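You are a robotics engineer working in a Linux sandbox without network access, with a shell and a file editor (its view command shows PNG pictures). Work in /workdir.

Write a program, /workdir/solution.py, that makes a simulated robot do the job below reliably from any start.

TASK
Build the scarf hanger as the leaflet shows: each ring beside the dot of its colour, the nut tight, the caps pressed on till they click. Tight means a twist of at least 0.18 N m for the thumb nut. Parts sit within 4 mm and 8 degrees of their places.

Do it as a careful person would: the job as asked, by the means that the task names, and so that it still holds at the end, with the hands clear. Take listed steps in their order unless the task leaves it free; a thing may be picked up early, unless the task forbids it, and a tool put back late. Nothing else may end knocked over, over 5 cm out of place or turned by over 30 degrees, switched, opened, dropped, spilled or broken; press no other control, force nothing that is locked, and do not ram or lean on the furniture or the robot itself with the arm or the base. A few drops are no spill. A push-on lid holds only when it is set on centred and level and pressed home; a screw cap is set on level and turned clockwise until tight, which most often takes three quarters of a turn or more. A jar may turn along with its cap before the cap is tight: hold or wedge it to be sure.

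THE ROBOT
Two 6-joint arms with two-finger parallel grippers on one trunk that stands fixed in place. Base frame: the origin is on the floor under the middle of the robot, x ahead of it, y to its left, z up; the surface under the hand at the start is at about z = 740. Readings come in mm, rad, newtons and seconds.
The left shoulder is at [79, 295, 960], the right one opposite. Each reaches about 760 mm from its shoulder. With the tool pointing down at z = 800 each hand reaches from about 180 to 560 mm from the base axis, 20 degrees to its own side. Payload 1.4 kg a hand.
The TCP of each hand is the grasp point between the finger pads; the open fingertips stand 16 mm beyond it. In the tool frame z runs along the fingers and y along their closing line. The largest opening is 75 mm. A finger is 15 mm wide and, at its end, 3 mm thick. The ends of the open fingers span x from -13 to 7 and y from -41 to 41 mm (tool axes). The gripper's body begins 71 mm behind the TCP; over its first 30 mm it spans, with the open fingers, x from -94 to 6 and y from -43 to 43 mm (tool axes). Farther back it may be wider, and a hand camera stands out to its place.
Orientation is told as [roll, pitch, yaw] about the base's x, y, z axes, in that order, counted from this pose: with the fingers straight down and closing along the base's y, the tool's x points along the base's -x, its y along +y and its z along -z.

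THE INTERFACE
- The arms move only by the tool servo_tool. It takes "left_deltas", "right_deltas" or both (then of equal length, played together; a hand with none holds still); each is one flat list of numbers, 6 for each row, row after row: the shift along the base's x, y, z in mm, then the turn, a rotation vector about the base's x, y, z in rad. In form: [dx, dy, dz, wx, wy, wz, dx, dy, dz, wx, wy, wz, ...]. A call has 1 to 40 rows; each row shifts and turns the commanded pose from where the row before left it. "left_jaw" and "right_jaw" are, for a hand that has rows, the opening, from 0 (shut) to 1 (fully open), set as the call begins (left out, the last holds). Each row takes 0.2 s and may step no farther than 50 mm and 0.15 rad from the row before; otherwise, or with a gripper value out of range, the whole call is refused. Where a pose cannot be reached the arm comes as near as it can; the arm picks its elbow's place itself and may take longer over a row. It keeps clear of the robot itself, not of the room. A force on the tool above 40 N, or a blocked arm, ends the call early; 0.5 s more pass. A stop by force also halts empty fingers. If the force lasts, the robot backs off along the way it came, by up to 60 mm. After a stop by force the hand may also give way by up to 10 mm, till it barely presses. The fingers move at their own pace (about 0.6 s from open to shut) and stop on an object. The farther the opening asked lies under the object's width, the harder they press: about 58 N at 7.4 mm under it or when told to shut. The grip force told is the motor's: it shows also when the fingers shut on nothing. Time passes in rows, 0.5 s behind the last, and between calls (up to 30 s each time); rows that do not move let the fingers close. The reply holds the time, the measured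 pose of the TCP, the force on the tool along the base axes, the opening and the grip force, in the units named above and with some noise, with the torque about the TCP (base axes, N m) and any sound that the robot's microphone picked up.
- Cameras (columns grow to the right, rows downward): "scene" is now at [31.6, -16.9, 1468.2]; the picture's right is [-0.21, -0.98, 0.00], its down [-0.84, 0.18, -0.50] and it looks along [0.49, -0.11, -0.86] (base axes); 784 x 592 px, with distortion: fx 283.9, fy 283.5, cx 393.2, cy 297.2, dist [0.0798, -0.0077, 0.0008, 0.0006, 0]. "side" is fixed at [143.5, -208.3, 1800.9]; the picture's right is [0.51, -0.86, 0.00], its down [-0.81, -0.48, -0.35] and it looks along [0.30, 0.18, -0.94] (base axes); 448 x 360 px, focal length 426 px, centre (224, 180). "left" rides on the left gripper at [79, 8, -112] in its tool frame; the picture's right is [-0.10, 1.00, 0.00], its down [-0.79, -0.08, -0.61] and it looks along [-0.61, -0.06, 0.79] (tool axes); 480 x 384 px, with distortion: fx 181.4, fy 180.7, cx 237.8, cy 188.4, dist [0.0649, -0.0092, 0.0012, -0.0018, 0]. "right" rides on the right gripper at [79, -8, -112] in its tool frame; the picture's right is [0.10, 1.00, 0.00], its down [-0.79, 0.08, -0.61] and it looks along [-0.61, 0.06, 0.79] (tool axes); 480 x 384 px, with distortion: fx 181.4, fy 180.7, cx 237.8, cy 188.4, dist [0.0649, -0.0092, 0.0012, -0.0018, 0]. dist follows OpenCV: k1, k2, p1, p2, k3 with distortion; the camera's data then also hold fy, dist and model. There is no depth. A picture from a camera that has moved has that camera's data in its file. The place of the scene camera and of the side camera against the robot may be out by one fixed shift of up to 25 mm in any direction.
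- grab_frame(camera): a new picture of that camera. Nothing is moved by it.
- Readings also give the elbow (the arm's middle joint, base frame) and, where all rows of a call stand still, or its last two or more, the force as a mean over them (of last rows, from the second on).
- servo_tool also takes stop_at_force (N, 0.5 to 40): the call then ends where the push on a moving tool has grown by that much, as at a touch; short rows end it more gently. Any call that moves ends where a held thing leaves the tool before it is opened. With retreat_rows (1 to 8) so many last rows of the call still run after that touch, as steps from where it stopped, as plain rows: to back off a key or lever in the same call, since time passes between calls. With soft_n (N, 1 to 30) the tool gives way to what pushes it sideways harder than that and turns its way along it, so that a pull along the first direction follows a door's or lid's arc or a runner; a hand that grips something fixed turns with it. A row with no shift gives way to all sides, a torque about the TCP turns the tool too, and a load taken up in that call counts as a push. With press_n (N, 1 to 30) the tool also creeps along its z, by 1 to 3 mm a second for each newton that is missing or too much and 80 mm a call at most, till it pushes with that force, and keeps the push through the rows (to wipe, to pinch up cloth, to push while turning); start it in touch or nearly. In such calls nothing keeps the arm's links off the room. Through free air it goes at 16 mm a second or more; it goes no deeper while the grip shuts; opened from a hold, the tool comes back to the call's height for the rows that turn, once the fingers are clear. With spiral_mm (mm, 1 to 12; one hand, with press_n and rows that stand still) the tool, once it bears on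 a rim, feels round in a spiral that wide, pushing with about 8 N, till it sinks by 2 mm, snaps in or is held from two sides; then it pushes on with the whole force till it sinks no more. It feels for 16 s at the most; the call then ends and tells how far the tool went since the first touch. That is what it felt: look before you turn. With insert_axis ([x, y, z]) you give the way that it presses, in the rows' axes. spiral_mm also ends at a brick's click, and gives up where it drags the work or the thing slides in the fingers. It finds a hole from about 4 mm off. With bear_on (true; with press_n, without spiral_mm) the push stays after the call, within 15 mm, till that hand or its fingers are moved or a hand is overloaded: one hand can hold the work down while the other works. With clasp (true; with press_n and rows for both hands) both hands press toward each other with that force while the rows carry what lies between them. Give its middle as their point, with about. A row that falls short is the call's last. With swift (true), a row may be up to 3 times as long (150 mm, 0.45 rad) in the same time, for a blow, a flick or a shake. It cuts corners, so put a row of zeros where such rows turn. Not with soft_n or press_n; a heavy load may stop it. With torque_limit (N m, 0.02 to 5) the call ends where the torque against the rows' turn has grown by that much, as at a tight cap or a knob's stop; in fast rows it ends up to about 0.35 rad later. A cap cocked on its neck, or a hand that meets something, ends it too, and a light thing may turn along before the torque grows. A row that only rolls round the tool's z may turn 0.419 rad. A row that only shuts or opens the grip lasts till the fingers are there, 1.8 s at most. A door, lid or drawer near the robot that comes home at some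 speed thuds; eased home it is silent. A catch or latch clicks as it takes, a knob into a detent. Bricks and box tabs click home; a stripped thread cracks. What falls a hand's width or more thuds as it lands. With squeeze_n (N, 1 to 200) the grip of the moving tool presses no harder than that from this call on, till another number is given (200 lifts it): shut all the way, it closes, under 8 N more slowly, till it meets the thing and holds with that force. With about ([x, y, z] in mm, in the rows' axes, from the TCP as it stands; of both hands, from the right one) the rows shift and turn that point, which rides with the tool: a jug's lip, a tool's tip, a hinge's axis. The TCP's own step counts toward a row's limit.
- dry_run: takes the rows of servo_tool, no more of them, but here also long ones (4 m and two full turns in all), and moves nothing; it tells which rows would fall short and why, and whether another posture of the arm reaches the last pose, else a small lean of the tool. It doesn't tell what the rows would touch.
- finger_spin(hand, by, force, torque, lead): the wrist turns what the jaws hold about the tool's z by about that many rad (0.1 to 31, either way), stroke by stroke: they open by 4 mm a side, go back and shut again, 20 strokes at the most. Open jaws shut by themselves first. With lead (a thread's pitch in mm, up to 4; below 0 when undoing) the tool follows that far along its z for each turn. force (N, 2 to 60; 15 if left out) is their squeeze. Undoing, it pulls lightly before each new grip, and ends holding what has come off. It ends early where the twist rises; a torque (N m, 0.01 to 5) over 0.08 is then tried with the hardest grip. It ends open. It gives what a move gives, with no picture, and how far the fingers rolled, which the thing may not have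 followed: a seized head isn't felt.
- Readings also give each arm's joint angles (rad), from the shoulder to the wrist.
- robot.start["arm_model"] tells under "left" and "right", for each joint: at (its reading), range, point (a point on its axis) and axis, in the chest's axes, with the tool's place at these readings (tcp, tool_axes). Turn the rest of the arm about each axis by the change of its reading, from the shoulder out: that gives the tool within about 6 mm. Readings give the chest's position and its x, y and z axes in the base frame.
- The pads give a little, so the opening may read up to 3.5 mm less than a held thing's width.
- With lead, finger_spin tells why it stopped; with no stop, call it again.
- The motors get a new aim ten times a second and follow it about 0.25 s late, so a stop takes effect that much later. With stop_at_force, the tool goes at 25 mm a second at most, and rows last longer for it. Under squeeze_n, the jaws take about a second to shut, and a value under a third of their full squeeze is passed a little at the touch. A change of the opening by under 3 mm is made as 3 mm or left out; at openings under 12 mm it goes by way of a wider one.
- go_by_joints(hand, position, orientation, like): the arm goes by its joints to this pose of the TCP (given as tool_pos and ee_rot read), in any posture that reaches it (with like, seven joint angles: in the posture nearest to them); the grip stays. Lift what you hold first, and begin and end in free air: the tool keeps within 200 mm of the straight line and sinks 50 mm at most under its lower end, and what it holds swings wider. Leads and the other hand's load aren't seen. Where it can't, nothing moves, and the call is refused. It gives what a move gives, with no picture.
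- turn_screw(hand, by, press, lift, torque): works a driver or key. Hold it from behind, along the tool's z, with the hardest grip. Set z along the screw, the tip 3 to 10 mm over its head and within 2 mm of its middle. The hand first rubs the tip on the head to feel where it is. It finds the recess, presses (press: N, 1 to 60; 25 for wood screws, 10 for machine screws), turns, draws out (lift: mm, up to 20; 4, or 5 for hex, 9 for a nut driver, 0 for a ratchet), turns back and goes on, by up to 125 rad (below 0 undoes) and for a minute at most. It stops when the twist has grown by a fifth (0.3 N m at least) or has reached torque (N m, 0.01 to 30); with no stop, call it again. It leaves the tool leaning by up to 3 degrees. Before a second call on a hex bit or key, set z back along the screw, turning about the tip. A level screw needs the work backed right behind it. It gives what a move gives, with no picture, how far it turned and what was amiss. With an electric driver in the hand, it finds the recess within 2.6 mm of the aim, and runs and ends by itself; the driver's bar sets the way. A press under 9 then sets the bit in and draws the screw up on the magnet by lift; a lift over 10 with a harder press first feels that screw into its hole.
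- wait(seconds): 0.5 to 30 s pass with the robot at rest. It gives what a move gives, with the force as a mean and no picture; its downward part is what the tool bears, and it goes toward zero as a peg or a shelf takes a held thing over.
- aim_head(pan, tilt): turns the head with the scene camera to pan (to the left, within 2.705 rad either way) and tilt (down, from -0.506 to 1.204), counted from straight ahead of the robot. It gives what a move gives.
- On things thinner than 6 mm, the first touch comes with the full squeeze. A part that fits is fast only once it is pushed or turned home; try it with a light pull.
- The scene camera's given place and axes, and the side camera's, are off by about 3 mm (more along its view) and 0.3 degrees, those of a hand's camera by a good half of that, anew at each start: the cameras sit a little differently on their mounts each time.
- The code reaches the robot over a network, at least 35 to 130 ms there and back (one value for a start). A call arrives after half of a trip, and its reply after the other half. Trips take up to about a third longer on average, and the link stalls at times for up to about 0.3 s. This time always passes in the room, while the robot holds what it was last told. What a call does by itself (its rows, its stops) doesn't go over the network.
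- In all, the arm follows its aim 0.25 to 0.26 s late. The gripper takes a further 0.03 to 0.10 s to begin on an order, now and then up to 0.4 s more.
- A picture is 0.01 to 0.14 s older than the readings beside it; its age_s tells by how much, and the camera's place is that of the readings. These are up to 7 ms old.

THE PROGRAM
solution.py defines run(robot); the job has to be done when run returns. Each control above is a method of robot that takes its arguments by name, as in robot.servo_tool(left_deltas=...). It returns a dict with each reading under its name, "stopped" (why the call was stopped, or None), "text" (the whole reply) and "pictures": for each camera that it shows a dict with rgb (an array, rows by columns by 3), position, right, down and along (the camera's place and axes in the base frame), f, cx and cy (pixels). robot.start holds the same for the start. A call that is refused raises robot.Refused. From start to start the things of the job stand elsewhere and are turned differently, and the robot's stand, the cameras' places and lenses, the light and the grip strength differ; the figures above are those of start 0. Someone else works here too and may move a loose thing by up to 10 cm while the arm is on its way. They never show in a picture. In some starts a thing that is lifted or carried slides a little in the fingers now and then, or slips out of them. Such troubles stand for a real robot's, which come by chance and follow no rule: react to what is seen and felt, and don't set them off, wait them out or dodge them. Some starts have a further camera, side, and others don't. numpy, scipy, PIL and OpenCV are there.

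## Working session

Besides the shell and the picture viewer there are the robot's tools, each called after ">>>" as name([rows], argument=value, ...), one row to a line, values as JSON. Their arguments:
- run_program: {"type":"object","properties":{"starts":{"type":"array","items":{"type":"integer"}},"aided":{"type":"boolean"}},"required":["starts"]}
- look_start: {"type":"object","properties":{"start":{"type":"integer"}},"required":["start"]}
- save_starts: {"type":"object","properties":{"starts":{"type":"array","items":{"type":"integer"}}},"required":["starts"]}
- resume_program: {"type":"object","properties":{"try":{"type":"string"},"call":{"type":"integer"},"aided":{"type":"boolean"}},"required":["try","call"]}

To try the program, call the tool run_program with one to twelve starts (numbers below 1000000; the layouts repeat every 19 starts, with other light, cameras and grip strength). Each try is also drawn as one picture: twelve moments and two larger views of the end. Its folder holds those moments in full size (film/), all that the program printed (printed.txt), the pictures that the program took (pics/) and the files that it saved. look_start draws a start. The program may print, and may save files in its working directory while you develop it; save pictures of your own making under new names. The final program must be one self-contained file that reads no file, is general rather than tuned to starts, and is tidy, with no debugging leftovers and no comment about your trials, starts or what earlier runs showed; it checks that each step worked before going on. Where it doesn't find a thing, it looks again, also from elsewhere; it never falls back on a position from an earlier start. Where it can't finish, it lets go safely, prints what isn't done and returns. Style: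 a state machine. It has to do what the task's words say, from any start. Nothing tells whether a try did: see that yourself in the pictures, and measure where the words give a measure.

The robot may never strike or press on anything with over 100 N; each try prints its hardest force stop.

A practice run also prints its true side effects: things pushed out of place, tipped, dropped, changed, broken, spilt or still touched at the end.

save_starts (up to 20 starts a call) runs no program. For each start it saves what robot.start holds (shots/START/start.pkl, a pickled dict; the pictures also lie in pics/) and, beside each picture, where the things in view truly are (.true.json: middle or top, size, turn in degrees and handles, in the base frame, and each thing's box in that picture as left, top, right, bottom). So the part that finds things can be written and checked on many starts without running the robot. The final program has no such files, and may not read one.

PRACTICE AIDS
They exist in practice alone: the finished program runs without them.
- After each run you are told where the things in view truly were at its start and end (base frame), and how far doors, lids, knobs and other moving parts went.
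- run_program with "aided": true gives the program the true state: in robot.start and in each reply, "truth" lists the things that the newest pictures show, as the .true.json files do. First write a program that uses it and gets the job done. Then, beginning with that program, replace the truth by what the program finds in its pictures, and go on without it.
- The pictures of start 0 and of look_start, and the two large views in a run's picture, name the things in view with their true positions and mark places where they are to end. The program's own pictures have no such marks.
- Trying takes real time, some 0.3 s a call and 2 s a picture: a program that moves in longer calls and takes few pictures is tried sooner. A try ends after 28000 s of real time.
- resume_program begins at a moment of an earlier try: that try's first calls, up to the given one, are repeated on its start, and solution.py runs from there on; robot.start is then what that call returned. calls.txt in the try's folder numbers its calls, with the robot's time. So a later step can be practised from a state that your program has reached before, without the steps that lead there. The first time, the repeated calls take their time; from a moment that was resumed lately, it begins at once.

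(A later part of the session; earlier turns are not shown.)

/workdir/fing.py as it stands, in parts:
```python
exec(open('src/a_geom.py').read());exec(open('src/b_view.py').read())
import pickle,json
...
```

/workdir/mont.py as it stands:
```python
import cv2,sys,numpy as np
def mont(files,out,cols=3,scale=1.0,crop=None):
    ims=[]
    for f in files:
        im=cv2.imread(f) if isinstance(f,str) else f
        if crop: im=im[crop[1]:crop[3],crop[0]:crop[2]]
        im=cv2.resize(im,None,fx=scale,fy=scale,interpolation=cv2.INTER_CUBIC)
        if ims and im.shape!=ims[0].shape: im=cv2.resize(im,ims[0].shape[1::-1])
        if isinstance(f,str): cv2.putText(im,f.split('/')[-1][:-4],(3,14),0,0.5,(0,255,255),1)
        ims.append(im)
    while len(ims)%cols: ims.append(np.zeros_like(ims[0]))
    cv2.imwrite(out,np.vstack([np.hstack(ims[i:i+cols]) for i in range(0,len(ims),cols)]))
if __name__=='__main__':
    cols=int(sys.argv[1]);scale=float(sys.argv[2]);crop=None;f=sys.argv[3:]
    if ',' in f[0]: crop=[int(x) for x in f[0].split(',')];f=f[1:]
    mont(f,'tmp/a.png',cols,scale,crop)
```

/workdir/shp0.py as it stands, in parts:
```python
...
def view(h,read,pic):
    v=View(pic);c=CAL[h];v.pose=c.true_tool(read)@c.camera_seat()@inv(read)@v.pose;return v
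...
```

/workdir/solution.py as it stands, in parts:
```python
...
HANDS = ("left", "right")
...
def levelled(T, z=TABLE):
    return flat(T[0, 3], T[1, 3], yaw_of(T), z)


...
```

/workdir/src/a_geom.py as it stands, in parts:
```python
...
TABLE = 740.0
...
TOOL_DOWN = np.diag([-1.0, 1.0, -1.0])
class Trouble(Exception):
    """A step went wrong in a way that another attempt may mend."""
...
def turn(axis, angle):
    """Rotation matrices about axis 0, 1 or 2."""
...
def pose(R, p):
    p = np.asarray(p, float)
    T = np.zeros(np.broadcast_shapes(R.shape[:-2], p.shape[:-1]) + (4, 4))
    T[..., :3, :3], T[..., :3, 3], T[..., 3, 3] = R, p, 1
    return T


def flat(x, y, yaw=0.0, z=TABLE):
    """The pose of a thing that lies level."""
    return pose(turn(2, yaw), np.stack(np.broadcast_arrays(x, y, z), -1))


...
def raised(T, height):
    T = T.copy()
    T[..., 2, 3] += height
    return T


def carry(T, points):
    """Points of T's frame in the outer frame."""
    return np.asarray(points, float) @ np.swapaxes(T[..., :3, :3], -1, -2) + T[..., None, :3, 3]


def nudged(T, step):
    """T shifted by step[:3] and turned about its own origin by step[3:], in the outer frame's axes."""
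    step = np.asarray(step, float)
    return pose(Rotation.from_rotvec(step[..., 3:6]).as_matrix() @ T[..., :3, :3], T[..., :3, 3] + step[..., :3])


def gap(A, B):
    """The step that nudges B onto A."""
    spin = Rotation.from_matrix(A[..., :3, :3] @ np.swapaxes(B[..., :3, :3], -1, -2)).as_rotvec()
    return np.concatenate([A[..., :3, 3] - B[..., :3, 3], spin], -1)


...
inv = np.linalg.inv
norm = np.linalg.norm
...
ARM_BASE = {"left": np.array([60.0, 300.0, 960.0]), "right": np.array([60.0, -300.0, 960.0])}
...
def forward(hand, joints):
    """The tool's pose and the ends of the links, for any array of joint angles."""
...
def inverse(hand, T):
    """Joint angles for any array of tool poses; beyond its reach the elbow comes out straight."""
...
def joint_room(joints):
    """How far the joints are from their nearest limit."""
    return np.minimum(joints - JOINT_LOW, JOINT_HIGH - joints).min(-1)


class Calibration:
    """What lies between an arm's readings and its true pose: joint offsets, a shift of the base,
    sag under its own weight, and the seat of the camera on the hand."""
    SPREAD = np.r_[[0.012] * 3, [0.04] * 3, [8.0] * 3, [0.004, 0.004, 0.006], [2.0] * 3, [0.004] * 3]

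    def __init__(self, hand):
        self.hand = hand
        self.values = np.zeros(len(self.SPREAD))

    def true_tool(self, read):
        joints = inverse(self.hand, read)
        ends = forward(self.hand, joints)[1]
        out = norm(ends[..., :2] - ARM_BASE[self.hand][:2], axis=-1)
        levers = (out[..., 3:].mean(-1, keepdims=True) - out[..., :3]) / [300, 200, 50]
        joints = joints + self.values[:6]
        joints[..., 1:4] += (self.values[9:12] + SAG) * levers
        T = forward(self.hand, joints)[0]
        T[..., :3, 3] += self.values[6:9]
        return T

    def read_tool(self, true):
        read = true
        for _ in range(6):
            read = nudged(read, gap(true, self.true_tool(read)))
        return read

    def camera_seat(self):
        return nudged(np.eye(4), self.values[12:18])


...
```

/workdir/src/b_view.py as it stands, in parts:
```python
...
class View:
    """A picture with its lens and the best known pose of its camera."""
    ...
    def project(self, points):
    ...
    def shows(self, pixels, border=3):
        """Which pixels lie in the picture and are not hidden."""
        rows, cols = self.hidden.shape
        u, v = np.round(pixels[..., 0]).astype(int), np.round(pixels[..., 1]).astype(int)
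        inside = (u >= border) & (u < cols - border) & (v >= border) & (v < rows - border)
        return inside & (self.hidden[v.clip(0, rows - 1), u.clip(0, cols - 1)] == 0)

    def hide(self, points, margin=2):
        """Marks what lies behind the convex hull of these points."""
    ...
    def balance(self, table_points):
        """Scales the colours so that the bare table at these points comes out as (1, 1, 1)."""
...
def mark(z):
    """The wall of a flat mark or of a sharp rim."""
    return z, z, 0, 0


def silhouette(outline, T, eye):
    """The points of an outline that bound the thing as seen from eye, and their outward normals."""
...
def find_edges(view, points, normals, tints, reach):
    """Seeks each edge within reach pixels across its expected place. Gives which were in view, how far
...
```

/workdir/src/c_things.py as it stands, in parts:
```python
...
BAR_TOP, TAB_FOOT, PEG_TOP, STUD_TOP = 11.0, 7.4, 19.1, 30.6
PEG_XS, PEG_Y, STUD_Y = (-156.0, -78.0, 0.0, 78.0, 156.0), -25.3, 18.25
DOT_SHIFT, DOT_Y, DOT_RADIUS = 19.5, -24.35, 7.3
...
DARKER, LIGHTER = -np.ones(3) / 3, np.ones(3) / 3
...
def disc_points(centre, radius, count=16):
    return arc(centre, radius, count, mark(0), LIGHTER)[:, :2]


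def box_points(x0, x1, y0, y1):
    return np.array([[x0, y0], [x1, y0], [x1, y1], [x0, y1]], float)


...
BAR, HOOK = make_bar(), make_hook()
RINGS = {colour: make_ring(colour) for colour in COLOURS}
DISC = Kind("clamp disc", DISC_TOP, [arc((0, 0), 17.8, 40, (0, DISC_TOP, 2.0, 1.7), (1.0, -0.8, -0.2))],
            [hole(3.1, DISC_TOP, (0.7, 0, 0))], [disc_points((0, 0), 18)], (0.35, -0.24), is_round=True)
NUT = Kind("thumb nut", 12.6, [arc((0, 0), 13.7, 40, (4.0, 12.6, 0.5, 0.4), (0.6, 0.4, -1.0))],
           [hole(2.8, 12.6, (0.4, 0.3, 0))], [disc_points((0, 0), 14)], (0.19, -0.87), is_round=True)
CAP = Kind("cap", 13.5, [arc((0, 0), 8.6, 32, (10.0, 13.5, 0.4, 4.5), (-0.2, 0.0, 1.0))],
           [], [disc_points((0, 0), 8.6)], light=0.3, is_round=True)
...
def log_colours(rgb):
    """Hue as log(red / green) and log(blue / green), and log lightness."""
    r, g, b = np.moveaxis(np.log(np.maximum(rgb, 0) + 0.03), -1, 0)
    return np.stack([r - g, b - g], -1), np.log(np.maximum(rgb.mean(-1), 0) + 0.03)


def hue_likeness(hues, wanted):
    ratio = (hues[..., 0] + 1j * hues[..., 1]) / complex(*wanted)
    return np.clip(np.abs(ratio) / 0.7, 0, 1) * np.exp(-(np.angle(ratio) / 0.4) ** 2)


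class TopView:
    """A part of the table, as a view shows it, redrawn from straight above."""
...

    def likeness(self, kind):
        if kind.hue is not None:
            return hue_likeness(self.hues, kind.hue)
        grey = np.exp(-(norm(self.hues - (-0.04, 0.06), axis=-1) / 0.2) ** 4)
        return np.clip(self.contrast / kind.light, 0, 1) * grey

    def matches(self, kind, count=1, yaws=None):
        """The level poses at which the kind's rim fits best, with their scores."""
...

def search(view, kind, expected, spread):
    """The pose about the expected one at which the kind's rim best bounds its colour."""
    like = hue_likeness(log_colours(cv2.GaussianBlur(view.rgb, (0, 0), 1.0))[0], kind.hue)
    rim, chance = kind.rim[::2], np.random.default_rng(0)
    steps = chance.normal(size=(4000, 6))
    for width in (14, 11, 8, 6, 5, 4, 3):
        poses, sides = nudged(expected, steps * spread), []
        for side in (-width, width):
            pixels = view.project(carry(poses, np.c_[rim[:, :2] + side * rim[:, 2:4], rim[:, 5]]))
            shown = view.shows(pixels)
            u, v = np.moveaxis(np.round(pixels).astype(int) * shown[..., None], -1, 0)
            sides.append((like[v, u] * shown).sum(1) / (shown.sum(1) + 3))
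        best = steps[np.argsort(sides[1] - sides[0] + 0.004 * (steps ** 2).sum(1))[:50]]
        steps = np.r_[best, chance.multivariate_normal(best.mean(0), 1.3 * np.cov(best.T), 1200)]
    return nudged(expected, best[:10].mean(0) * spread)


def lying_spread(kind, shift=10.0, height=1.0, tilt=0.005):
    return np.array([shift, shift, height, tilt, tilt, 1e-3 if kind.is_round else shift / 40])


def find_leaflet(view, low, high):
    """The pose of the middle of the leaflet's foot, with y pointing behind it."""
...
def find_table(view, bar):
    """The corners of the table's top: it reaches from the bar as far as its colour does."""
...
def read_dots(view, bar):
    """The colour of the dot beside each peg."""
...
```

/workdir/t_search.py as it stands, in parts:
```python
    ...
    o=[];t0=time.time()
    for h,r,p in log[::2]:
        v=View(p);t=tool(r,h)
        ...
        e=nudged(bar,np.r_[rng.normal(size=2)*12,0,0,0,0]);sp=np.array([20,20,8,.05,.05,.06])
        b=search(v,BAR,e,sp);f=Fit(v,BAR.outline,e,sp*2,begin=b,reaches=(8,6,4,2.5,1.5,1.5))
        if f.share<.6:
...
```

View /workdir/tmp/a.png

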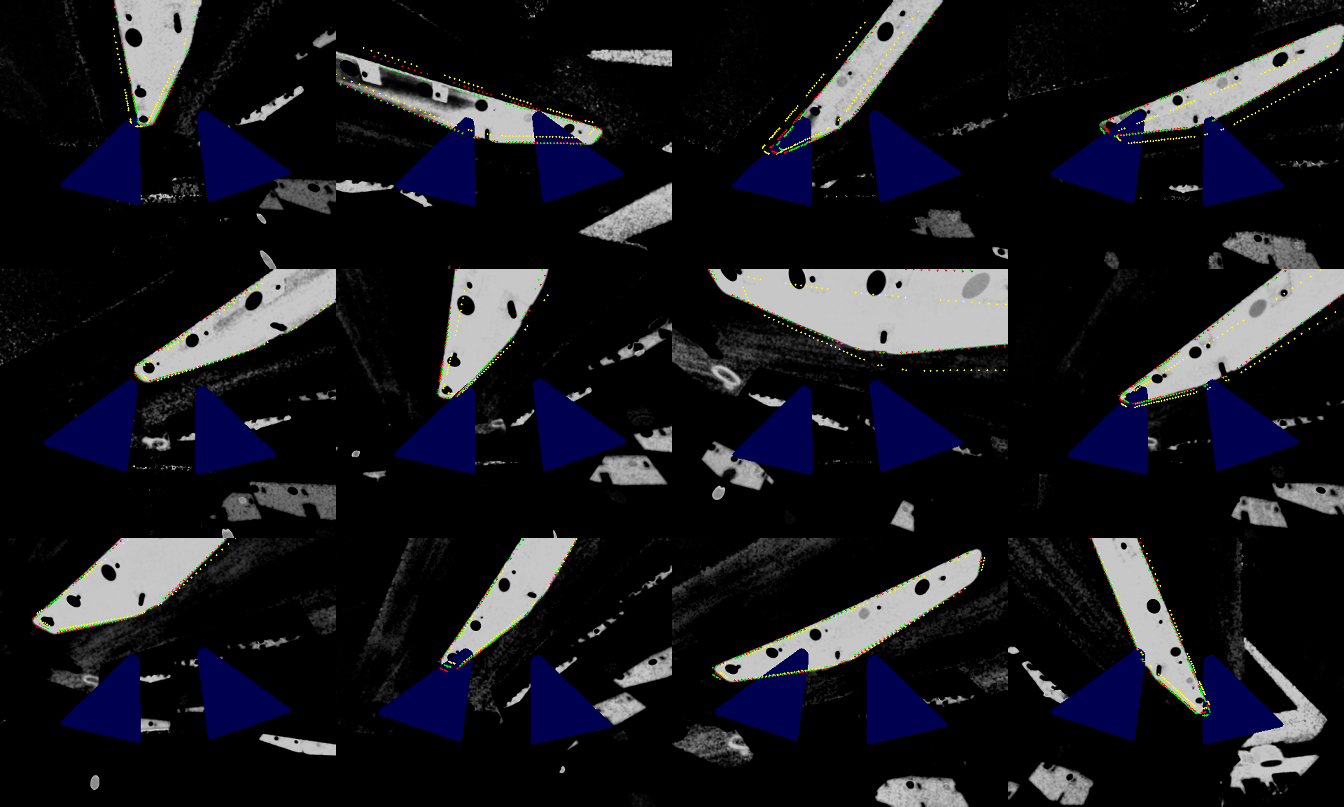

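```bash
cd /workdir; python3 - <<'E'
s=open('src/c_things.py').read()
a=s.index('def search(');b=s.index('def lying_spread(')
s=s[:a]+'''def seek_bar(view, expected, spread):
    """Fits the bar where it may lie too far from the expected pose for its edges to lead there."""
    like = hue_likeness(log_colours(cv2.GaussianBlur(view.rgb, (0, 0), 1.0))[0], BAR.hue)
    dots = np.vstack([arc((x + DOT_SHIFT, DOT_Y), DOT_RADIUS, 4, mark(BAR_TOP), LIGHTER, hollow=True) for x in PEG_XS])
    rim, chance = np.vstack([BAR.rim[::2], dots]), np.random.default_rng(0)
    steps = chance.normal(size=(4000, 6))
    for width in (14, 11, 8, 6, 5, 4, 3):
        poses, sides = nudged(expected, steps * spread), []
        for side in (-width, np.where(np.arange(len(rim)) < len(rim) - len(dots), width, 4)[:, None]):
            pixels = view.project(carry(poses, np.c_[rim[:, :2] + side * rim[:, 2:4], rim[:, 5]]))
            shown = view.shows(pixels)
            u, v = np.moveaxis(np.round(pixels).astype(int) * shown[..., None], -1, 0)
            sides.append((like[v, u] * shown).sum(1) / (shown.sum(1) + 3))
        best = steps[np.argsort(sides[1] - sides[0] + 0.002 * (steps ** 2).sum(1))[:60]]
        steps = np.r_[best, chance.multivariate_normal(best.mean(0), 1.6 * np.cov(best.T), 1500)]
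    begin = nudged(expected, best[:10].mean(0) * spread)
    fits = [Fit(view, BAR.outline, expected, 2 * spread, (5, 4, 3, 2.5, 1.5, 1.5), begin @ flat(x, 0, 0, 0))
            for x in (0, -8, 8, -16, 16)]
    return max(fits, key=lambda fit: fit.count)


'''+s[b:]
open('src/c_things.py','w').write(s)
s=open('t_search.py').read()
s=s.replace("b=search(v,BAR,e,sp);f=Fit(v,BAR.outline,e,sp*2,begin=b,reaches=(8,6,4,2.5,1.5,1.5))","f=seek_bar(v,e,sp);b=e").replace("log[::2]","log").replace("/28","/56")
open('t_search.py','w').write(s)
E
python3 t_search.py
```

```text
66/0.75 126/0.82 131/0.87 193/0.87 111/0.91 190/0.83 181/0.89 162/0.78 166/0.86 148/0.91 113/0.86 184/0.82 132/0.89 103/0.85 108/0.87 135/0.86 160/0.85 141/0.90 77/0.81 104/0.90 148/0.88 174/0.86 185/0.91 162/0.84 157/0.89 141/0.90 133/0.89 132/0.87 86/0.95 72/0.89 134/0.83 98/0.80 179/0.86 144/0.95 141/0.93 196/0.85 182/0.79 113/0.90 137/0.88 174/0.86 193/0.83 195/0.87 126/0.83 144/0.85 120/0.85 84/0.89 179/0.85 153/0.88 169/0.78 153/0.89 194/0.87 173/0.83 122/0.85 158/0.84 195/0.83 107/0.91 0.17726287245750427
140/0.81 150/0.93 101/0.90 152/0.92 107/0.97 199/0.90 164/0.90 138/0.90 115/0.88 130/0.87 108/0.87 119/0.89 146/0.94 121/0.85 117/0.90 78/0.94 165/0.89 174/0.93 145/0.83 140/0.93 133/0.94 132/0.96 106/0.91 199/0.88 145/0.94 206/0.88 147/0.81 201/0.91 147/0.94 196/0.87 123/0.90 143/0.92 198/0.89 142/0.92 132/0.90 146/0.94 185/0.86 162/0.94 198/0.89 137/0.94 214/0.92 118/0.92 195/0.92 105/0.94 215/0.92 184/0.90 184/0.92 183/0.92 135/0.93 217/0.92 107/0.87 158/0.89 87/0.98 154/0.91 121/0.87 129/0.87 0.1888932798589979Traceback (most recent call last):
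  File "/workdir/t_search.py", line 22, in <module>
    import mont;mont.mont(ims[:12],'tmp/a.png',4,.7)
                ~~~~~~~~~^^^^^^^^^^^^^^^^^^^^^^^^^^^
  File "/workdir/mont.py", line 12, in mont
    cv2.imwrite(out,np.vstack([np.hstack(ims[i:i+cols]) for i in range(0,len(ims),cols)]))
                    ~~~~~~~~~^^^^^^^^^^^^^^^^^^^^^^^^^^^^^^^^^^^^^^^^^^^^^^^^^^^^^^^^^^^^
    return _nx.concatenate(arrs, 0, dtype=dtype, casting=casting)
           ~~~~~~~~~~~~~~~^^^^^^^^^^^^^^^^^^^^^^^^^^^^^^^^^^^^^^^
ValueError: need at least one array to concatenate
```

```bash
cd /workdir; python3 - <<'E'
s=open('src/a_geom.py').read()
a=s.index('class Calibration:')
open('src/a_geom.py','w').write(s[:a].rstrip()+'''


# A stance is (x, y, height, yaw, pitch): where the fingertips are, how high above the table they end,
# and how the hand is turned about the vertical and leans about its closing line, which stays level.
TIP = np.array([0.5, 0.0, 13.0])


def tool_at(stance):
    x, y, height, yaw, pitch = np.moveaxis(np.asarray(stance, float), -1, 0)
    R = turn(2, yaw) @ turn(1, -pitch) @ TOOL_DOWN
    z = TABLE + height + 3.0 * np.cos(pitch) + 4.5 * np.abs(np.sin(pitch))
    return pose(R, np.stack([x, y, z], -1) - R @ TIP)


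def stance_of(tool):
    yaw = np.arctan2(-tool[0, 1], tool[1, 1])
    lean = turn(2, -yaw) @ tool[:3, 2]
    stance = np.r_[carry(tool, [TIP])[0, :2], 0, yaw, np.arctan2(lean[0], -lean[2])]
    stance[2] = tool[2, 3] - tool_at(stance)[2, 3]
    return stance


def at_height(stance, height):
    stance = np.array(stance, float)
    stance[..., 2] = height
    return stance


# The hand's shape in the tool's frame; a finger's y counts from its pad.
FINGER = np.array([[-3, 0, 15.5], [4, 0, 15.5], [-3, 3, 15.5], [4, 3, 15.5], [-10, 0, 7], [6, 0, 7], [-10, 4.5, 7],
                   [6, 4.5, 7], [-24, 7, -9], [6, 7, -9], [-42, 18, -30], [8, 18, -30], [-60, 0, -50],
                   [-10, 47, -55], [-50, 47, -58]])
PALM = np.array([(x, y, z) for x in (-96, -62, -28, 8) for y in (-48, 0, 48) for z in (-70, -110, -160)]
                + [(x, y, z) for x, z in ((60, -110), (97, -97), (112, -117), (80, -145)) for y in (-30, 0, 30)])
FINGER_EDGE = np.array([[-25.6, 37.72, -8.92], [-19.6, 37.41, -1.92], [-13.6, 37.3, 5.08], [-8.6, 37.37, 11.08],
                        [-3.6, 37.81, 17.08], [4.46, 38.8, 18.12], [5.4, 40.91, 14.26], [5.4, 41.97, 8.07],
                        [5.4, 43.07, 1.89], [5.4, 44.15, -4.3]])
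FINGER_EDGE_NORMALS = np.array([[0, -1, 0]] * 5 + [[0.8, 0, 0.6]] + [[0, 0.9, 0.4]] * 4)
MIRROR = np.array([1, -1, 1])
WIDE_OPEN = 75.0


def fingers(width):
    finger = FINGER + (0, width / 2, 0)
    return np.array([finger, finger * MIRROR])
''')
E
cat > src/d_arm.py <<'E'


# ---------------------------------------------------------------- the arms

class Calibration:
    """What lies between an arm's readings and its true pose: joint offsets, a shift of the base,
    sag under its own weight, and the seat of the camera on the hand."""
    SPREAD = np.r_[[0.012] * 3, [0.04] * 3, [20.0, 20.0, 8.0], [0.004, 0.004, 0.006], [2.0] * 3, [0.004] * 3]
    SAG = np.array([0.005, 0.002, 0.004])

    def __init__(self, hand, mount):
        self.hand, self.mount = hand, mount
        self.values = np.zeros(len(self.SPREAD))
        self.sightings = []

    def true_tool(self, reading):
        joints = inverse(self.hand, reading)
        out = norm(forward(self.hand, joints)[1][..., :2] - ARM_BASE[self.hand][:2], axis=-1)
        levers = (out[..., 3:].mean(-1, keepdims=True) - out[..., :3]) / [300, 200, 50]
        joints = joints + self.values[:6]
        joints[..., 1:4] += (self.values[9:12] + self.SAG) * levers
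        T = forward(self.hand, joints)[0]
        T[..., :3, 3] += self.values[6:9]
        return T

    def reading_for(self, tool):
        reading = tool
        for _ in range(6):
            reading = nudged(reading, gap(tool, self.true_tool(reading)))
        return reading

    def camera(self):
        """The camera's pose in the tool's frame."""
        return self.mount @ nudged(np.eye(4), self.values[12:])

    def add(self, reading, view, fit, bar):
        """Learns from a view of the bar, whose pose is known, and of the wide open fingers."""
        weak = np.diag([1e-4] * 3 + [1.0] * 3 + [Fit.SWELL ** -2])
        doubt = inv(fit.information + weak)[:6, :6] + np.diag([0.3] * 3 + [0.0015] * 3) ** 2
        tool = self.true_tool(reading)
        points = carry(tool, np.vstack([FINGER_EDGE, FINGER_EDGE * MIRROR]))
        normals = np.vstack([FINGER_EDGE_NORMALS, FINGER_EDGE_NORMALS * MIRROR]) @ tool[:3, :3].T
        reach = 2.5 if len(self.sightings) > 1 else 6
        _, offsets, strength, slopes = find_edges(view, points, normals, np.tile(DARKER, (len(points), 1)), reach)
        clear = strength > 0.1
        finger_slopes = slopes @ view.pose[:3, :3] * clear[:, None]
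        finger_places = (finger_slopes * carry(inv(view.pose), points)).sum(1) + offsets * clear
        self.sightings.append((reading, inv(view.pose) @ fit.pose, bar, np.linalg.cholesky(inv(doubt)).T,
                               finger_slopes, finger_places))
        return self.solve()

    def solve(self):
        """Fits the values to all sightings, and tells how badly the worst one agrees."""
        readings, seen, bars, weights, finger_slopes, finger_places = map(np.array, zip(*self.sightings))

        def bar_misses():
            return np.einsum("nij,nj->ni", weights, gap(self.true_tool(readings) @ self.camera() @ seen, bars))

        def misses(scaled):
            self.values = scaled * self.SPREAD
            edge = carry(inv(self.camera()), np.vstack([FINGER_EDGE, FINGER_EDGE * MIRROR]))
            finger_misses = ((finger_slopes * edge).sum(-1) - finger_places).ravel() / 0.5
            return np.r_[bar_misses().ravel(), finger_misses / (1 + finger_misses ** 2) ** 0.3, scaled]

        misses(least_squares(misses, self.values / self.SPREAD, max_nfev=30).x)
        return norm(bar_misses(), axis=1).max()


class Arm:
    """One arm, moved by true poses."""
    ROW = np.array([40.0, 0.14])

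    def __init__(self, robot, hand):
        self.robot, self.hand = robot, hand
        self.note(robot.start)
        self.command = self.reading
        self.calibration = Calibration(hand, inv(self.reading) @ View(robot.start["pictures"][hand]).pose)

    def note(self, reply):
        self.reply = reply
        turned = Rotation.from_euler("xyz", reply[self.hand + "_ee_rot"]).as_matrix()
        self.reading = pose(turned @ TOOL_DOWN, reply[self.hand + "_tool_pos"])
        self.width = reply[self.hand + "_grip_width"]

    @property
    def tool(self):
        return self.calibration.true_tool(self.reading)

    @property
    def stance(self):
        return stance_of(self.tool)

    def servo(self, commands=(), rest=1, width=None, pace=1.0, **options):
        """Runs through the commanded poses and rests for some rows. Tells why it was stopped, if it was."""
        rows = []
        for command in commands:
            step = gap(command, self.command)
            count = int(np.max([norm(step[:3]), norm(step[3:])] / (pace * self.ROW))) + 1
            rows += [step / count] * count
            self.command = command
        rows += [np.zeros(6)] * rest
        if width is not None:
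            options[self.hand + "_jaw"] = float(np.clip(width / WIDE_OPEN, 0, 1))
        for first in range(0, len(rows), 40):
            options[self.hand + "_deltas"] = np.ravel(rows[first:first + 40]).tolist()
            self.note(self.robot.servo_tool(**options))
            if self.reply["stopped"]:
                self.command = self.reading
                break
        return self.reply["stopped"]

    def move(self, tools, **options):
        """Goes through free air."""
        if self.servo(self.calibration.reading_for(np.array(tools)), **options):
            raise Trouble(f"the {self.hand} arm was stopped: {self.reply['stopped']}")
        if norm(gap(self.command, self.reading)[:3]) > 9:
            self.command = self.reading

    def settle(self, tool, within=0.35):
        """Comes to rest exactly at a pose. Every run-up turns each joint the way it will turn when the
        tool sinks, so friction holds it back by the same amount each time and that can be made up for."""
        goal = aim = self.calibration.reading_for(tool)
        joints = inverse(self.hand, goal)
        back = inverse(self.hand, raised(goal, 12)) - joints
        back = np.copysign(np.maximum(np.abs(back), [0.007, 0.02, 0.016, 0.014, 0.012, 0.012]), back + 1e-6)
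        run_up = gap(forward(self.hand, joints + back)[0], goal)
        for _ in range(6):
            self.servo([nudged(aim, run_up)] * 2 + [nudged(aim, run_up / 2), nudged(aim, run_up / 6), aim])
            miss = gap(goal, self.reading)
            if norm(miss[:3]) < within and norm(miss[3:]) < 0.006:
                break
            aim = nudged(aim, miss)

    def shift(self, step, **options):
        """Moves on by a small true step, keeping what settle has made up for."""
        goal = self.calibration.reading_for(nudged(self.tool, step))
        return self.servo([nudged(self.command, gap(goal, self.reading))], **options)

    def look(self):
        view = View(self.robot.grab_frame(camera=self.hand)["pictures"][self.hand])
        view.pose = self.tool @ self.calibration.camera()
        for finger in fingers(self.width):
            view.hide(carry(self.tool, finger[:-1] + (0, 0, 2)), margin=3)
        view.hide(carry(self.tool, PALM[:36]))
        return view
E
cat > src/e_bench.py <<'E'


# ---------------------------------------------------------------- the bench

class Obstacles:
    """The heights above the table that the hands and what they hold must stay over."""
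    LOW, STEP = np.array([-200.0, -1100.0]), 2.0

    def __init__(self, heights=None):
        self.heights = np.zeros((650, 1100), np.float32) if heights is None else heights.copy()

    def add(self, corners, height, margin):
        corners = (corners[:, None, :2] + disc_points((0, 0), margin + 1, 8)).reshape(-1, 2)
        cells = np.round((corners - self.LOW) / self.STEP).astype(np.int32)[:, ::-1]
        mask = cv2.fillConvexPoly(np.zeros(self.heights.shape, np.uint8), cv2.convexHull(cells), 1)
        np.maximum(self.heights, height, out=self.heights, where=mask > 0)

    def add_thing(self, kind, T, margin=2.5):
        for piece in kind.pieces:
            self.add(carry(T, np.c_[piece, np.zeros(len(piece))]), T[2, 3] - TABLE + kind.height + 1.5, margin)

    def clear(self, points):
        """Whether all points of each set are in free air."""
        cells = np.round((points[..., :2] - self.LOW) / self.STEP).astype(int)
        heights = self.heights[cells[..., 0].clip(0, 649), cells[..., 1].clip(0, 1099)]
        return (points[..., 2] - TABLE >= heights).all(-1)

    def allow(self, hand, stances, width, load=np.zeros((0, 3)), room=0.0):
        """Which stances the arm can take without touching anything; load is in the tool's frame."""
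        tools = tool_at(stances)
        joints = inverse(hand, tools)
        allowed = joint_room(joints) > room
        ends = forward(hand, joints[allowed])[1]
        spine = np.stack([(ends[:, 1] + 2 * ends[:, 2]) / 3, ends[:, 2], ends[:, 3]], 1)
        girth = np.array([[45, 0, 0], [30, 35, -10], [30, -35, -10], [0, 45, 0], [0, -45, 0], [0, 0, -45]])
        points = np.concatenate([carry(tools[allowed], np.vstack([*fingers(width), PALM, load])),
                                 (spine[:, :, None] + girth).reshape(len(spine), 18, 3)], 1)
        allowed[allowed] = self.clear(points)
        return allowed


def between(a, b, count):
    return a[..., None, :] + (b - a)[..., None, :] * np.linspace(0, 1, count + 1)[1:, None]


def effort(a, b):
    return norm((b - a) * [1, 1, 1, 150, 200], axis=-1)


class Bench:
    """Where everything stands, in the frame that the scene camera gives."""

    def __init__(self, bar, low, high, leaflet):
        self.bar, self.low, self.high, self.leaflet = bar, low, high, leaflet
        self.parts = []
        self.fixed = {margin: self.furniture(margin) for margin in (16, 50)}
        x, y = np.meshgrid(np.arange(low[0], high[0], 7), np.arange(low[1], high[1], 7))
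        self.bare = np.stack([x.ravel(), y.ravel(), np.full(x.size, TABLE)], -1)

    def furniture(self, margin):
        fixed = Obstacles()
        fixed.add(box_points(self.high[0], 1200, -1200, 1200), 2000, margin)
        fixed.add(box_points(0, 1200, self.high[1] + 110, 1200), 100, margin)
        fixed.add(box_points(0, 1200, -1200, self.low[1] - 150), 100, margin)
        for rise in np.linspace(0, LEAFLET_HEIGHT, 12):
            slab = box_points(-LEAFLET_WIDTH / 2, LEAFLET_WIDTH / 2, rise * LEAFLET_LEAN, LEAFLET_DEPTH)
            fixed.add(carry(self.leaflet, np.c_[slab, np.zeros(4)]), rise + margin + 10, margin)
        return fixed

    def obstacles(self, without=(), margin=16):
        obstacles = Obstacles(self.fixed[margin].heights)
        obstacles.add_thing(BAR, self.bar, 1.0)
        for x, y, top in [(x, PEG_Y, PEG_TOP) for x in PEG_XS] + [(0, STUD_Y, STUD_TOP)]:
            obstacles.add(carry(self.bar, [[x, y, 0]]), top + 1.5, 3)
        for part in self.parts:
            if part not in without:
                obstacles.add_thing(part.kind, part.pose)
        return obstacles

    def hide_leaflet(self, view):
        for low, high in zip(np.linspace(-0.5, 0.5, 5), np.linspace(-0.25, 0.5, 4)):
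            x, y = np.meshgrid(np.linspace(low, high, 4) * LEAFLET_WIDTH, np.linspace(0, LEAFLET_HEIGHT, 8))
            view.hide(carry(self.leaflet @ LEAFLET_UPRIGHT, np.c_[x.ravel(), y.ravel(), np.zeros(x.size)]))

    def prepared(self, view):
        self.hide_leaflet(view)
        view.balance(self.bare)
        return view

    def over_table(self, places, margin=0.0):
        return ((places[..., :2] > self.low + margin) & (places[..., :2] < self.high - margin)).all(-1)

    def route(self, hand, obstacles, start, goal, width, load=np.zeros((0, 3))):
        """Stances from start to goal, straight or by way of one or two others. A load stays over the table."""
        def passable(a, b):
            stances = between(*np.broadcast_arrays(a, b), int(effort(a, b).max() / 14) + 2)[..., :-1, :]
            free = obstacles.allow(hand, stances, width, load, room=-0.03)
            if len(load):
                free &= stances[..., 0] > min(self.low[0] + 15, start[0] - 1, goal[0] - 1)
            return free.all(-1)

        corners = [] if passable(start[None], goal)[0] else None
        chance = np.random.default_rng(0)
        for height in (goal[2], goal[2] + 40, goal[2] + 120):
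            if corners is not None:
                break
            ends = np.array([start, goal])
            vias = chance.uniform(ends.min(0) - (180, 80, 0, 0.4, 0.2), ends.max(0) + (20, 80, 0, 0.4, 0.2), (400, 5))
            vias[:, 2] = np.maximum(vias[:, 2], height)
            vias = vias[obstacles.allow(hand, vias, width, load, room=0.05)][:120]
            if not len(vias):
                continue
            firsts, lasts = vias[passable(start, vias)], vias[passable(vias, goal)]
            pairs = np.array([(a, b) for a in firsts for b in lasts]).reshape(-1, 2, 5)
            lengths = effort(start, pairs[:, 0]) + effort(pairs[:, 0], pairs[:, 1]) + effort(pairs[:, 1], goal)
            for some in np.array_split(pairs[np.argsort(lengths)][:400], 10):
                good = some[passable(some[:, 0], some[:, 1])] if len(some) else some
                if len(good):
                    corners = list(good[0])
                    break
        if corners is None:
            raise Trouble(f"the {hand} hand has no free way")
        stances = []
        for a, b in zip([start] + corners, corners + [goal]):
            stances += list(between(a, b, int(effort(a, b) / 20) + 1))
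        return np.array(stances)
E
```

```text
(no output)
```

```bash
cd /workdir; cat > src/f_survey.py <<'E'


# ---------------------------------------------------------------- the survey

NEEDED = {HOOK: 1, DISC: 1, NUT: 1, CAP: 5, **{ring: 1 for ring in RINGS.values()}}


class Part:
    def __init__(self, kind, pose):
        self.kind, self.pose = kind, pose
        self.seat = None

    @property
    def place(self):
        return carry(self.pose, [self.kind.middle])[0, :2]


def hide_thing(view, kind, T, margin=3):
    for piece in kind.pieces:
        view.hide(carry(T, np.vstack([np.c_[piece, np.full(len(piece), z)] for z in (0, kind.height)])), margin)


def find_bar(view, low, high):
    """The bar's fit in a picture from afar."""
    fits = [seek_bar(view, T, np.array([10, 10, 10, 0.003, 0.003, 0.04]))
            for _, T in TopView(view, low, high, BAR_TOP).matches(BAR, 3)]
    best = max(fits, key=lambda fit: fit.count, default=None)
    if best is None or best.count < 110:
        raise Trouble("the bar is not in sight")
    return best


def find_parts(bench, view, low, high):
    """Renews the list of loose parts from what a view shows between low and high."""
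    hide_thing(view, BAR, bench.bar)
    for part in bench.parts:
        if part.seat:
            hide_thing(view, part.kind, part.pose)
    top = TopView(view, np.maximum(low, bench.low - (10, 70)), np.minimum(high, bench.high + (0, 70)))
    for kind, needed in NEEDED.items():
        known = [part for part in bench.parts if part.kind is kind]
        needed -= sum(part.seat is not None for part in known)
        found = []
        for score, T in top.matches(kind, needed + 2) if needed else []:
            fit = Fit(view, kind.outline, T, lying_spread(kind, 4), (2.5, 1.5, 1.5))
            note("cand", kind.name, score, fit, view)
            if score > 0.35 and fit.share > 0.5:
                found.append((score * fit.share, Part(kind, levelled(fit.pose))))
        found = [part for _, part in sorted(found, key=lambda pair: -pair[0])][:needed]
        for part in known:
            if not part.seat:
                bench.parts.remove(part)
                if not top.shows(part.place) and len(found) < needed and all(
                        norm(part.place - other.place) > 12 for other in found):
                    found.append(part)
        bench.parts += found
E
python3 - <<'E'
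s=open('/workdir/src/c_things.py').read()
s=s.replace('''    def likeness(self, kind):''','''    def shows(self, place, radius=14):
        cells = np.round((disc_points(place, radius) - self.low) / self.STEP).astype(int)
        return bool((cells >= 0).all() and (cells < self.valid.shape).all() and self.valid[tuple(cells.T)].all())

    def likeness(self, kind):''')
open('/workdir/src/c_things.py','w').write(s)
E
cat > src/g_job.py <<'E'


# ---------------------------------------------------------------- the job

PARKED = {"left": np.array([215.0, 520.0, 220.0, 0.6, 0.0]), "right": np.array([215.0, -520.0, 220.0, -0.6, 0.0])}


class Builder:
    def __init__(self, robot):
        self.robot = robot
        self.arms = {hand: Arm(robot, hand) for hand in HANDS}
        self.bench = self.colours = None
        self.scene_drop = 0.0

    def travel(self, arm, goal, width=None, load=np.zeros((0, 3)), without=(), margin=16):
        obstacles = self.bench.obstacles(without, margin)
        stances = self.bench.route(arm.hand, obstacles, arm.stance, goal, max(arm.width, width or 0), load)
        arm.move(tool_at(stances), width=width, rest=2)

    def scene(self):
        view = View(self.robot.grab_frame(camera="scene")["pictures"]["scene"])
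        view.pose[2, 3] -= self.scene_drop
        return view

    def survey(self):
        for arm in self.arms.values():
            arm.move(tool_at(between(arm.stance, PARKED[arm.hand], 8)), width=WIDE_OPEN)
        self.robot.aim_head(pan=0.0, tilt=0.95)
        view = self.scene()
        x, y = np.meshgrid(np.arange(380, 560, 6), np.arange(-350, 350, 6))
        view.balance(np.c_[x.ravel(), y.ravel(), np.full(x.size, TABLE)])
        fit = find_bar(view, (200, -400), (760, 400))
        self.scene_drop += fit.pose[2, 3] - TABLE
        view.pose[2, 3] -= fit.pose[2, 3] - TABLE
        bar = levelled(fit.pose)
        low, high = find_table(view, bar)
        leaflet = find_leaflet(view, (low[0] + 150, bar[1, 3] - 250), (high[0] - 60, bar[1, 3] + 250))
        self.colours = read_dots(view, bar)
        if leaflet is None or self.colours is None:
            raise Trouble("the leaflet or the dots are not in sight")
        self.bench = Bench(bar, low, high, leaflet)
        find_parts(self.bench, self.bench.prepared(view), low - 100, high + 100)

    def calibrate(self, arm):
        bench, view = self.bench, View(self.robot.start["pictures"][arm.hand])
        x, y = bench.bar[:2, 3]
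        stances = np.random.default_rng(0).uniform((x - 220, y - 280, 55, -2.6, -0.1), (x + 120, y + 280, 120, 2.6, 0.6), (5000, 5))
        stances = stances[bench.obstacles(margin=50).allow(arm.hand, stances, WIDE_OPEN, room=0.15)][:500]
        marks, shown = carry(bench.bar, BAR.outline[:, [0, 1, 5]]), []
        for tool in tool_at(stances):
            view.pose = tool @ arm.calibration.camera()
            pixels = view.project(marks)
            near = norm(marks - view.pose[:3, 3], axis=1) < 340
            shown.append(np.sum(view.shows(pixels, 25) & (pixels[:, 1] < 170) & near))
        stances = stances[np.array(shown) >= min(130, np.quantile(shown, 0.8))]
        joints = inverse(arm.hand, tool_at(stances)) * [2, 2, 2, 1.5, 2, 0.7]
        chosen = [int(np.argmin(stances[:, 0]))]
        while len(chosen) < 7:
            chosen.append(int(norm(joints[:, None] - joints[chosen], axis=-1).min(1).argmax()))
        while chosen:
            known = len(arm.calibration.sightings)
            stance = stances[chosen.pop(int(effort(stances[chosen], arm.stance).argmin()) if known else 0)]
            self.travel(arm, stance, margin=50 if known < 2 else 16)
            view = bench.prepared(arm.look())
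            fit = seek_bar(view, bench.bar, np.array([20, 20, 8, 0.05, 0.05, 0.06]) / (1 + known / 2))
            note("bar", arm.hand, fit, view)
            if fit.count > 70 and fit.share > 0.65:
                note("calib", arm.calibration.add(arm.reading, view, fit, bench.bar))
        self.travel(arm, PARKED[arm.hand])
E
cat > devtail.py <<'E'


# ======== DEV
import pickle, time, base64, zlib, traceback
np.set_printoptions(precision=2, suppress=True, linewidth=190)
_N=[0]
def overlay(view, fits, tag, k=2):
    im=cv2.resize(np.clip(view.rgb[...,::-1]*110,0,255).astype(np.uint8),None,fx=k,fy=k,interpolation=cv2.INTER_CUBIC)
    im[cv2.resize(view.hidden,None,fx=k,fy=k,interpolation=cv2.INTER_NEAREST)>0,0]+=20
    for f in fits:
        P,_=silhouette(f._outline,f.pose,view.pose[:3,3])
        for u,a,s in zip(view.project(P),f.agree,f.seen):
            if s: cv2.circle(im,tuple(np.round((u+.5)*k-.5).astype(int).tolist()),0,(0,255,0) if a else (0,0,255),-1)
    _N[0]+=1;cv2.imwrite('o%03d_%s.png'%(_N[0],tag.replace(' ','_')),im)
_fi=Fit.__init__
def _fi2(self,view,outline,*a,**k):
    self._outline=outline;_fi(self,view,outline,*a,**k)
Fit.__init__=_fi2
def fs(f): return 'n%d/%.2f p%s r%s sw%.2f'%(f.count,f.share,f.pose[:3,3],np.degrees(Rotation.from_matrix(f.pose[:3,:3]).as_euler('xyz')),f.swell)
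def note(tag,*a):
    fits=[x for x in a if isinstance(x,Fit)];views=[x for x in a if isinstance(x,View)]
    print(tag,*[fs(x) if isinstance(x,Fit) else ('%.2f'%x if isinstance(x,float) else x) for x in a if not isinstance(x,View)])
    if views and tag!='cand': overlay(views[0],fits,tag)
E
cat > build.py <<'E'
import sys,glob
s=''.join(open(f).read() for f in sorted(glob.glob('/workdir/src/*.py')))
s+=open('/workdir/devtail.py').read()
for f in sys.argv[1:]: s+=open(f).read()
open('/workdir/solution.py','w').write(s);compile(s,'solution.py','exec')
E
cat > x1.py <<'E'
def run(robot):
    import os
    print(os.getcwd(),os.path.exists('/workdir/runs'))
    b=Builder(robot);t=time.time();b.survey();print('t',time.time()-t)
    print(b.bench.low,b.bench.high,b.colours,b.scene_drop,b.bench.bar[:2,3],[(p.kind.name,p.place) for p in b.bench.parts])
    for a in b.arms.values():
        b.calibrate(a);print(a.hand,a.calibration.values/a.calibration.SPREAD,'t',time.time()-t)
    pickle.dump(dict(bench=(b.bench.bar,b.bench.low,b.bench.high,b.bench.leaflet),parts=[(p.kind.name,p.pose) for p in b.bench.parts],colours=b.colours,drop=b.scene_drop,cal={h:a.calibration.__dict__ for h,a in b.arms.items()},cmd={h:a.command for h,a in b.arms.items()}),open('state.pkl','wb'))
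E
python3 build.py x1.py
```

```text
(no output)
```

>>> run_program(starts=[0], aided=true)

```text
start 0: the program ran to its end; ended at 77 s after 34 calls; force stops 0; side effects: none; picture: runs/006_start0/film.png
truly, at the start (base frame, mm): hanger bar middle [427.0, -65.0, 755.0], turned -92.0 degrees; hanger ring middle [535.0, -438.0, 746.0], turned -109.0 degrees; hanger ring middle [620.0, -326.0, 746.0], turned -138.0 degrees; hanger ring middle [355.0, -356.0, 746.0], turned 175.0 degrees; hanger ring middle [386.0, -476.0, 746.0], turned -160.0 degrees; hanger ring middle [503.0, -322.0, 746.0], turned -73.0 degrees; hanger hook middle [526.0, 339.0, 746.0], turned -13.0 degrees; clamp disc middle [627.0, 311.0, 744.0], turned 93.0 degrees; thumb nut middle [647.0, 221.0, 746.0], turned -97.0 degrees; ring cap middle [432.0, 214.0, 747.0], turned -59.0 degrees; ring cap middle [372.0, 210.0, 747.0], turned 65.0 degrees; ring cap middle [358.0, 253.0, 747.0], turned -59.0 degrees; ring cap middle [406.0, 255.0, 747.0], turned 57.0 degrees; ring cap middle [371.0, 328.0, 747.0], turned -154.0 degrees; lip balm middle [290.0, -675.0, 772.0], turned -90.0 degrees; rolled undercap middle [210.0, -675.0, 775.0], turned -90.0 degrees
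truly, at the end (base frame, mm): hanger bar middle [427.0, -65.0, 755.0], turned -92.0 degrees; hanger ring middle [535.0, -438.0, 746.0], turned -109.0 degrees; hanger ring middle [620.0, -326.0, 746.0], turned -138.0 degrees; hanger ring middle [355.0, -356.0, 746.0], turned 175.0 degrees; hanger ring middle [386.0, -476.0, 746.0], turned -160.0 degrees; hanger ring middle [503.0, -322.0, 746.0], turned -73.0 degrees; hanger hook middle [526.0, 339.0, 746.0], turned -13.0 degrees; clamp disc middle [627.0, 311.0, 744.0], turned 93.0 degrees; thumb nut middle [647.0, 221.0, 746.0], turned -97.0 degrees; ring cap middle [432.0, 214.0, 747.0], turned -59.0 degrees; ring cap middle [372.0, 210.0, 747.0], turned 65.0 degrees; ring cap middle [358.0, 253.0, 747.0], turned -59.0 degrees; ring cap middle [406.0, 255.0, 747.0], turned 57.0 degrees; ring cap middle [371.0, 328.0, 747.0], turned -154.0 degrees; red tape gun middle [224.0, 534.0, 769.0], turned 10.0 degrees; rolled undercap middle [210.0, -675.0, 775.0], turned -90.0 degrees
truly, parts that move: brown carton right wall turns from 90 (shut) to 0 (open) degrees: 2 at the start, 2 to 2 on the way, 2 at the end
    0.01 -160.72] sw0.04
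cand blue ring 0.64 n64/0.55 p[ 422.73 -493.37  740.1 ] r[  -0.03    0.01 -139.62] sw0.04
cand blue ring 0.62 n78/0.67 p[ 396.97 -503.55  740.02] r[  -0.1    -0.03 -176.99] sw0.06
cand purple ring 0.75 n95/0.82 p[ 545.93 -308.55  739.72] r[ -0.1    0.13 -72.21] sw0.11
cand purple ring 0.59 n56/0.48 p[ 547.48 -327.96  740.01] r[ -0.09   0.07 -98.42] sw0.20
cand purple ring 0.55 n65/0.56 p[ 540.7  -297.57  739.95] r[ -0.01   0.12 -56.09] sw0.18
t 6.061447620391846
[ 312.34 -518.18] [707.34 421.82] ['pink', 'orange', 'green', 'blue', 'purple'] -8.573525296028151 [439.34 -60.18] [('hook', array([537.8 , 342.63])), ('thumb nut', array([661.14, 224.44])), ('cap', array([444.89, 218.7 ])), ('cap', array([384.13, 332.56])), ('cap', array([385.27, 214.15])), ('cap', array([371.38, 257.07])), ('pink ring', array([ 548.08, -433.59])), ('orange ring', array([ 632.65, -322.16])), ('green ring', array([ 367.59, -351.85])), ('blue ring', array([ 398.76, -471.89])), ('purple ring', array([ 516.44, -318.01]))]
bar left n137/0.79 p[416.54 -78.07 745.97] r[ -0.35  -2.99 -90.78] sw-0.02
calib 0.05
bar left n134/0.68 p[439.59 -59.3  740.85] r[  0.19  -0.06 -91.65] sw-0.02
calib 0.73
bar left n144/0.88 p[441.15 -58.15 737.2 ] r[ -0.09  -0.02 -91.72] sw-0.01
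calib 2.87
bar left n164/0.90 p[438.46 -60.79 738.4 ] r[ -0.01  -0.17 -91.75] sw-0.00
calib 3.37
bar left n165/0.71 p[437.79 -57.78 738.24] r[  0.07   0.37 -91.29] sw-0.04
calib 4.47
bar left n149/0.75 p[437.83 -60.61 738.9 ] r[ -0.82   0.02 -91.72] sw0.04
calib 4.19
bar left n119/0.78 p[437.95 -62.46 739.47] r[ -0.48   0.02 -91.94] sw0.06
calib 5.32
left [-0.12 -2.3   0.55  0.85  0.28 -0.66  1.27  0.05  0.09  3.05  2.62 -1.13 -0.15 -1.65  0.75  1.17  0.79  0.74] t 35.26730537414551
bar right n152/0.67 p[425.98 -74.86 729.98] r[ -1.25  -0.62 -93.46] sw-0.06
calib 0.07
bar right n141/0.79 p[439.09 -61.22 740.02] r[ -0.77  -0.01 -91.86] sw0.03
calib 1.65
bar right n104/0.64 p[438.17 -57.05 741.89] r[  0.38   0.47 -91.11] sw-0.06
bar right n99/0.73 p[437.41 -57.3  739.87] r[ -0.48  -0.   -91.74] sw0.08
calib 2.63
bar right n126/0.89 p[440.25 -58.65 741.43] r[  1.7    0.2  -91.16] sw-0.04
calib 4.85
bar right n160/0.73 p[438.53 -61.69 738.93] r[ -0.49   0.03 -91.78] sw-0.02
calib 5.03
bar right n135/0.79 p[436.79 -60.18 737.82] r[ -0.25  -0.33 -91.66] sw-0.02
calib 5.54
right [ 0.25 -0.18  0.5  -1.02 -0.11  0.8   0.33  0.25  0.65  0.53 -0.35 -0.53 -1.01  0.36 -0.39  0.86  0.84  0.45] t 65.09944701194763
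```

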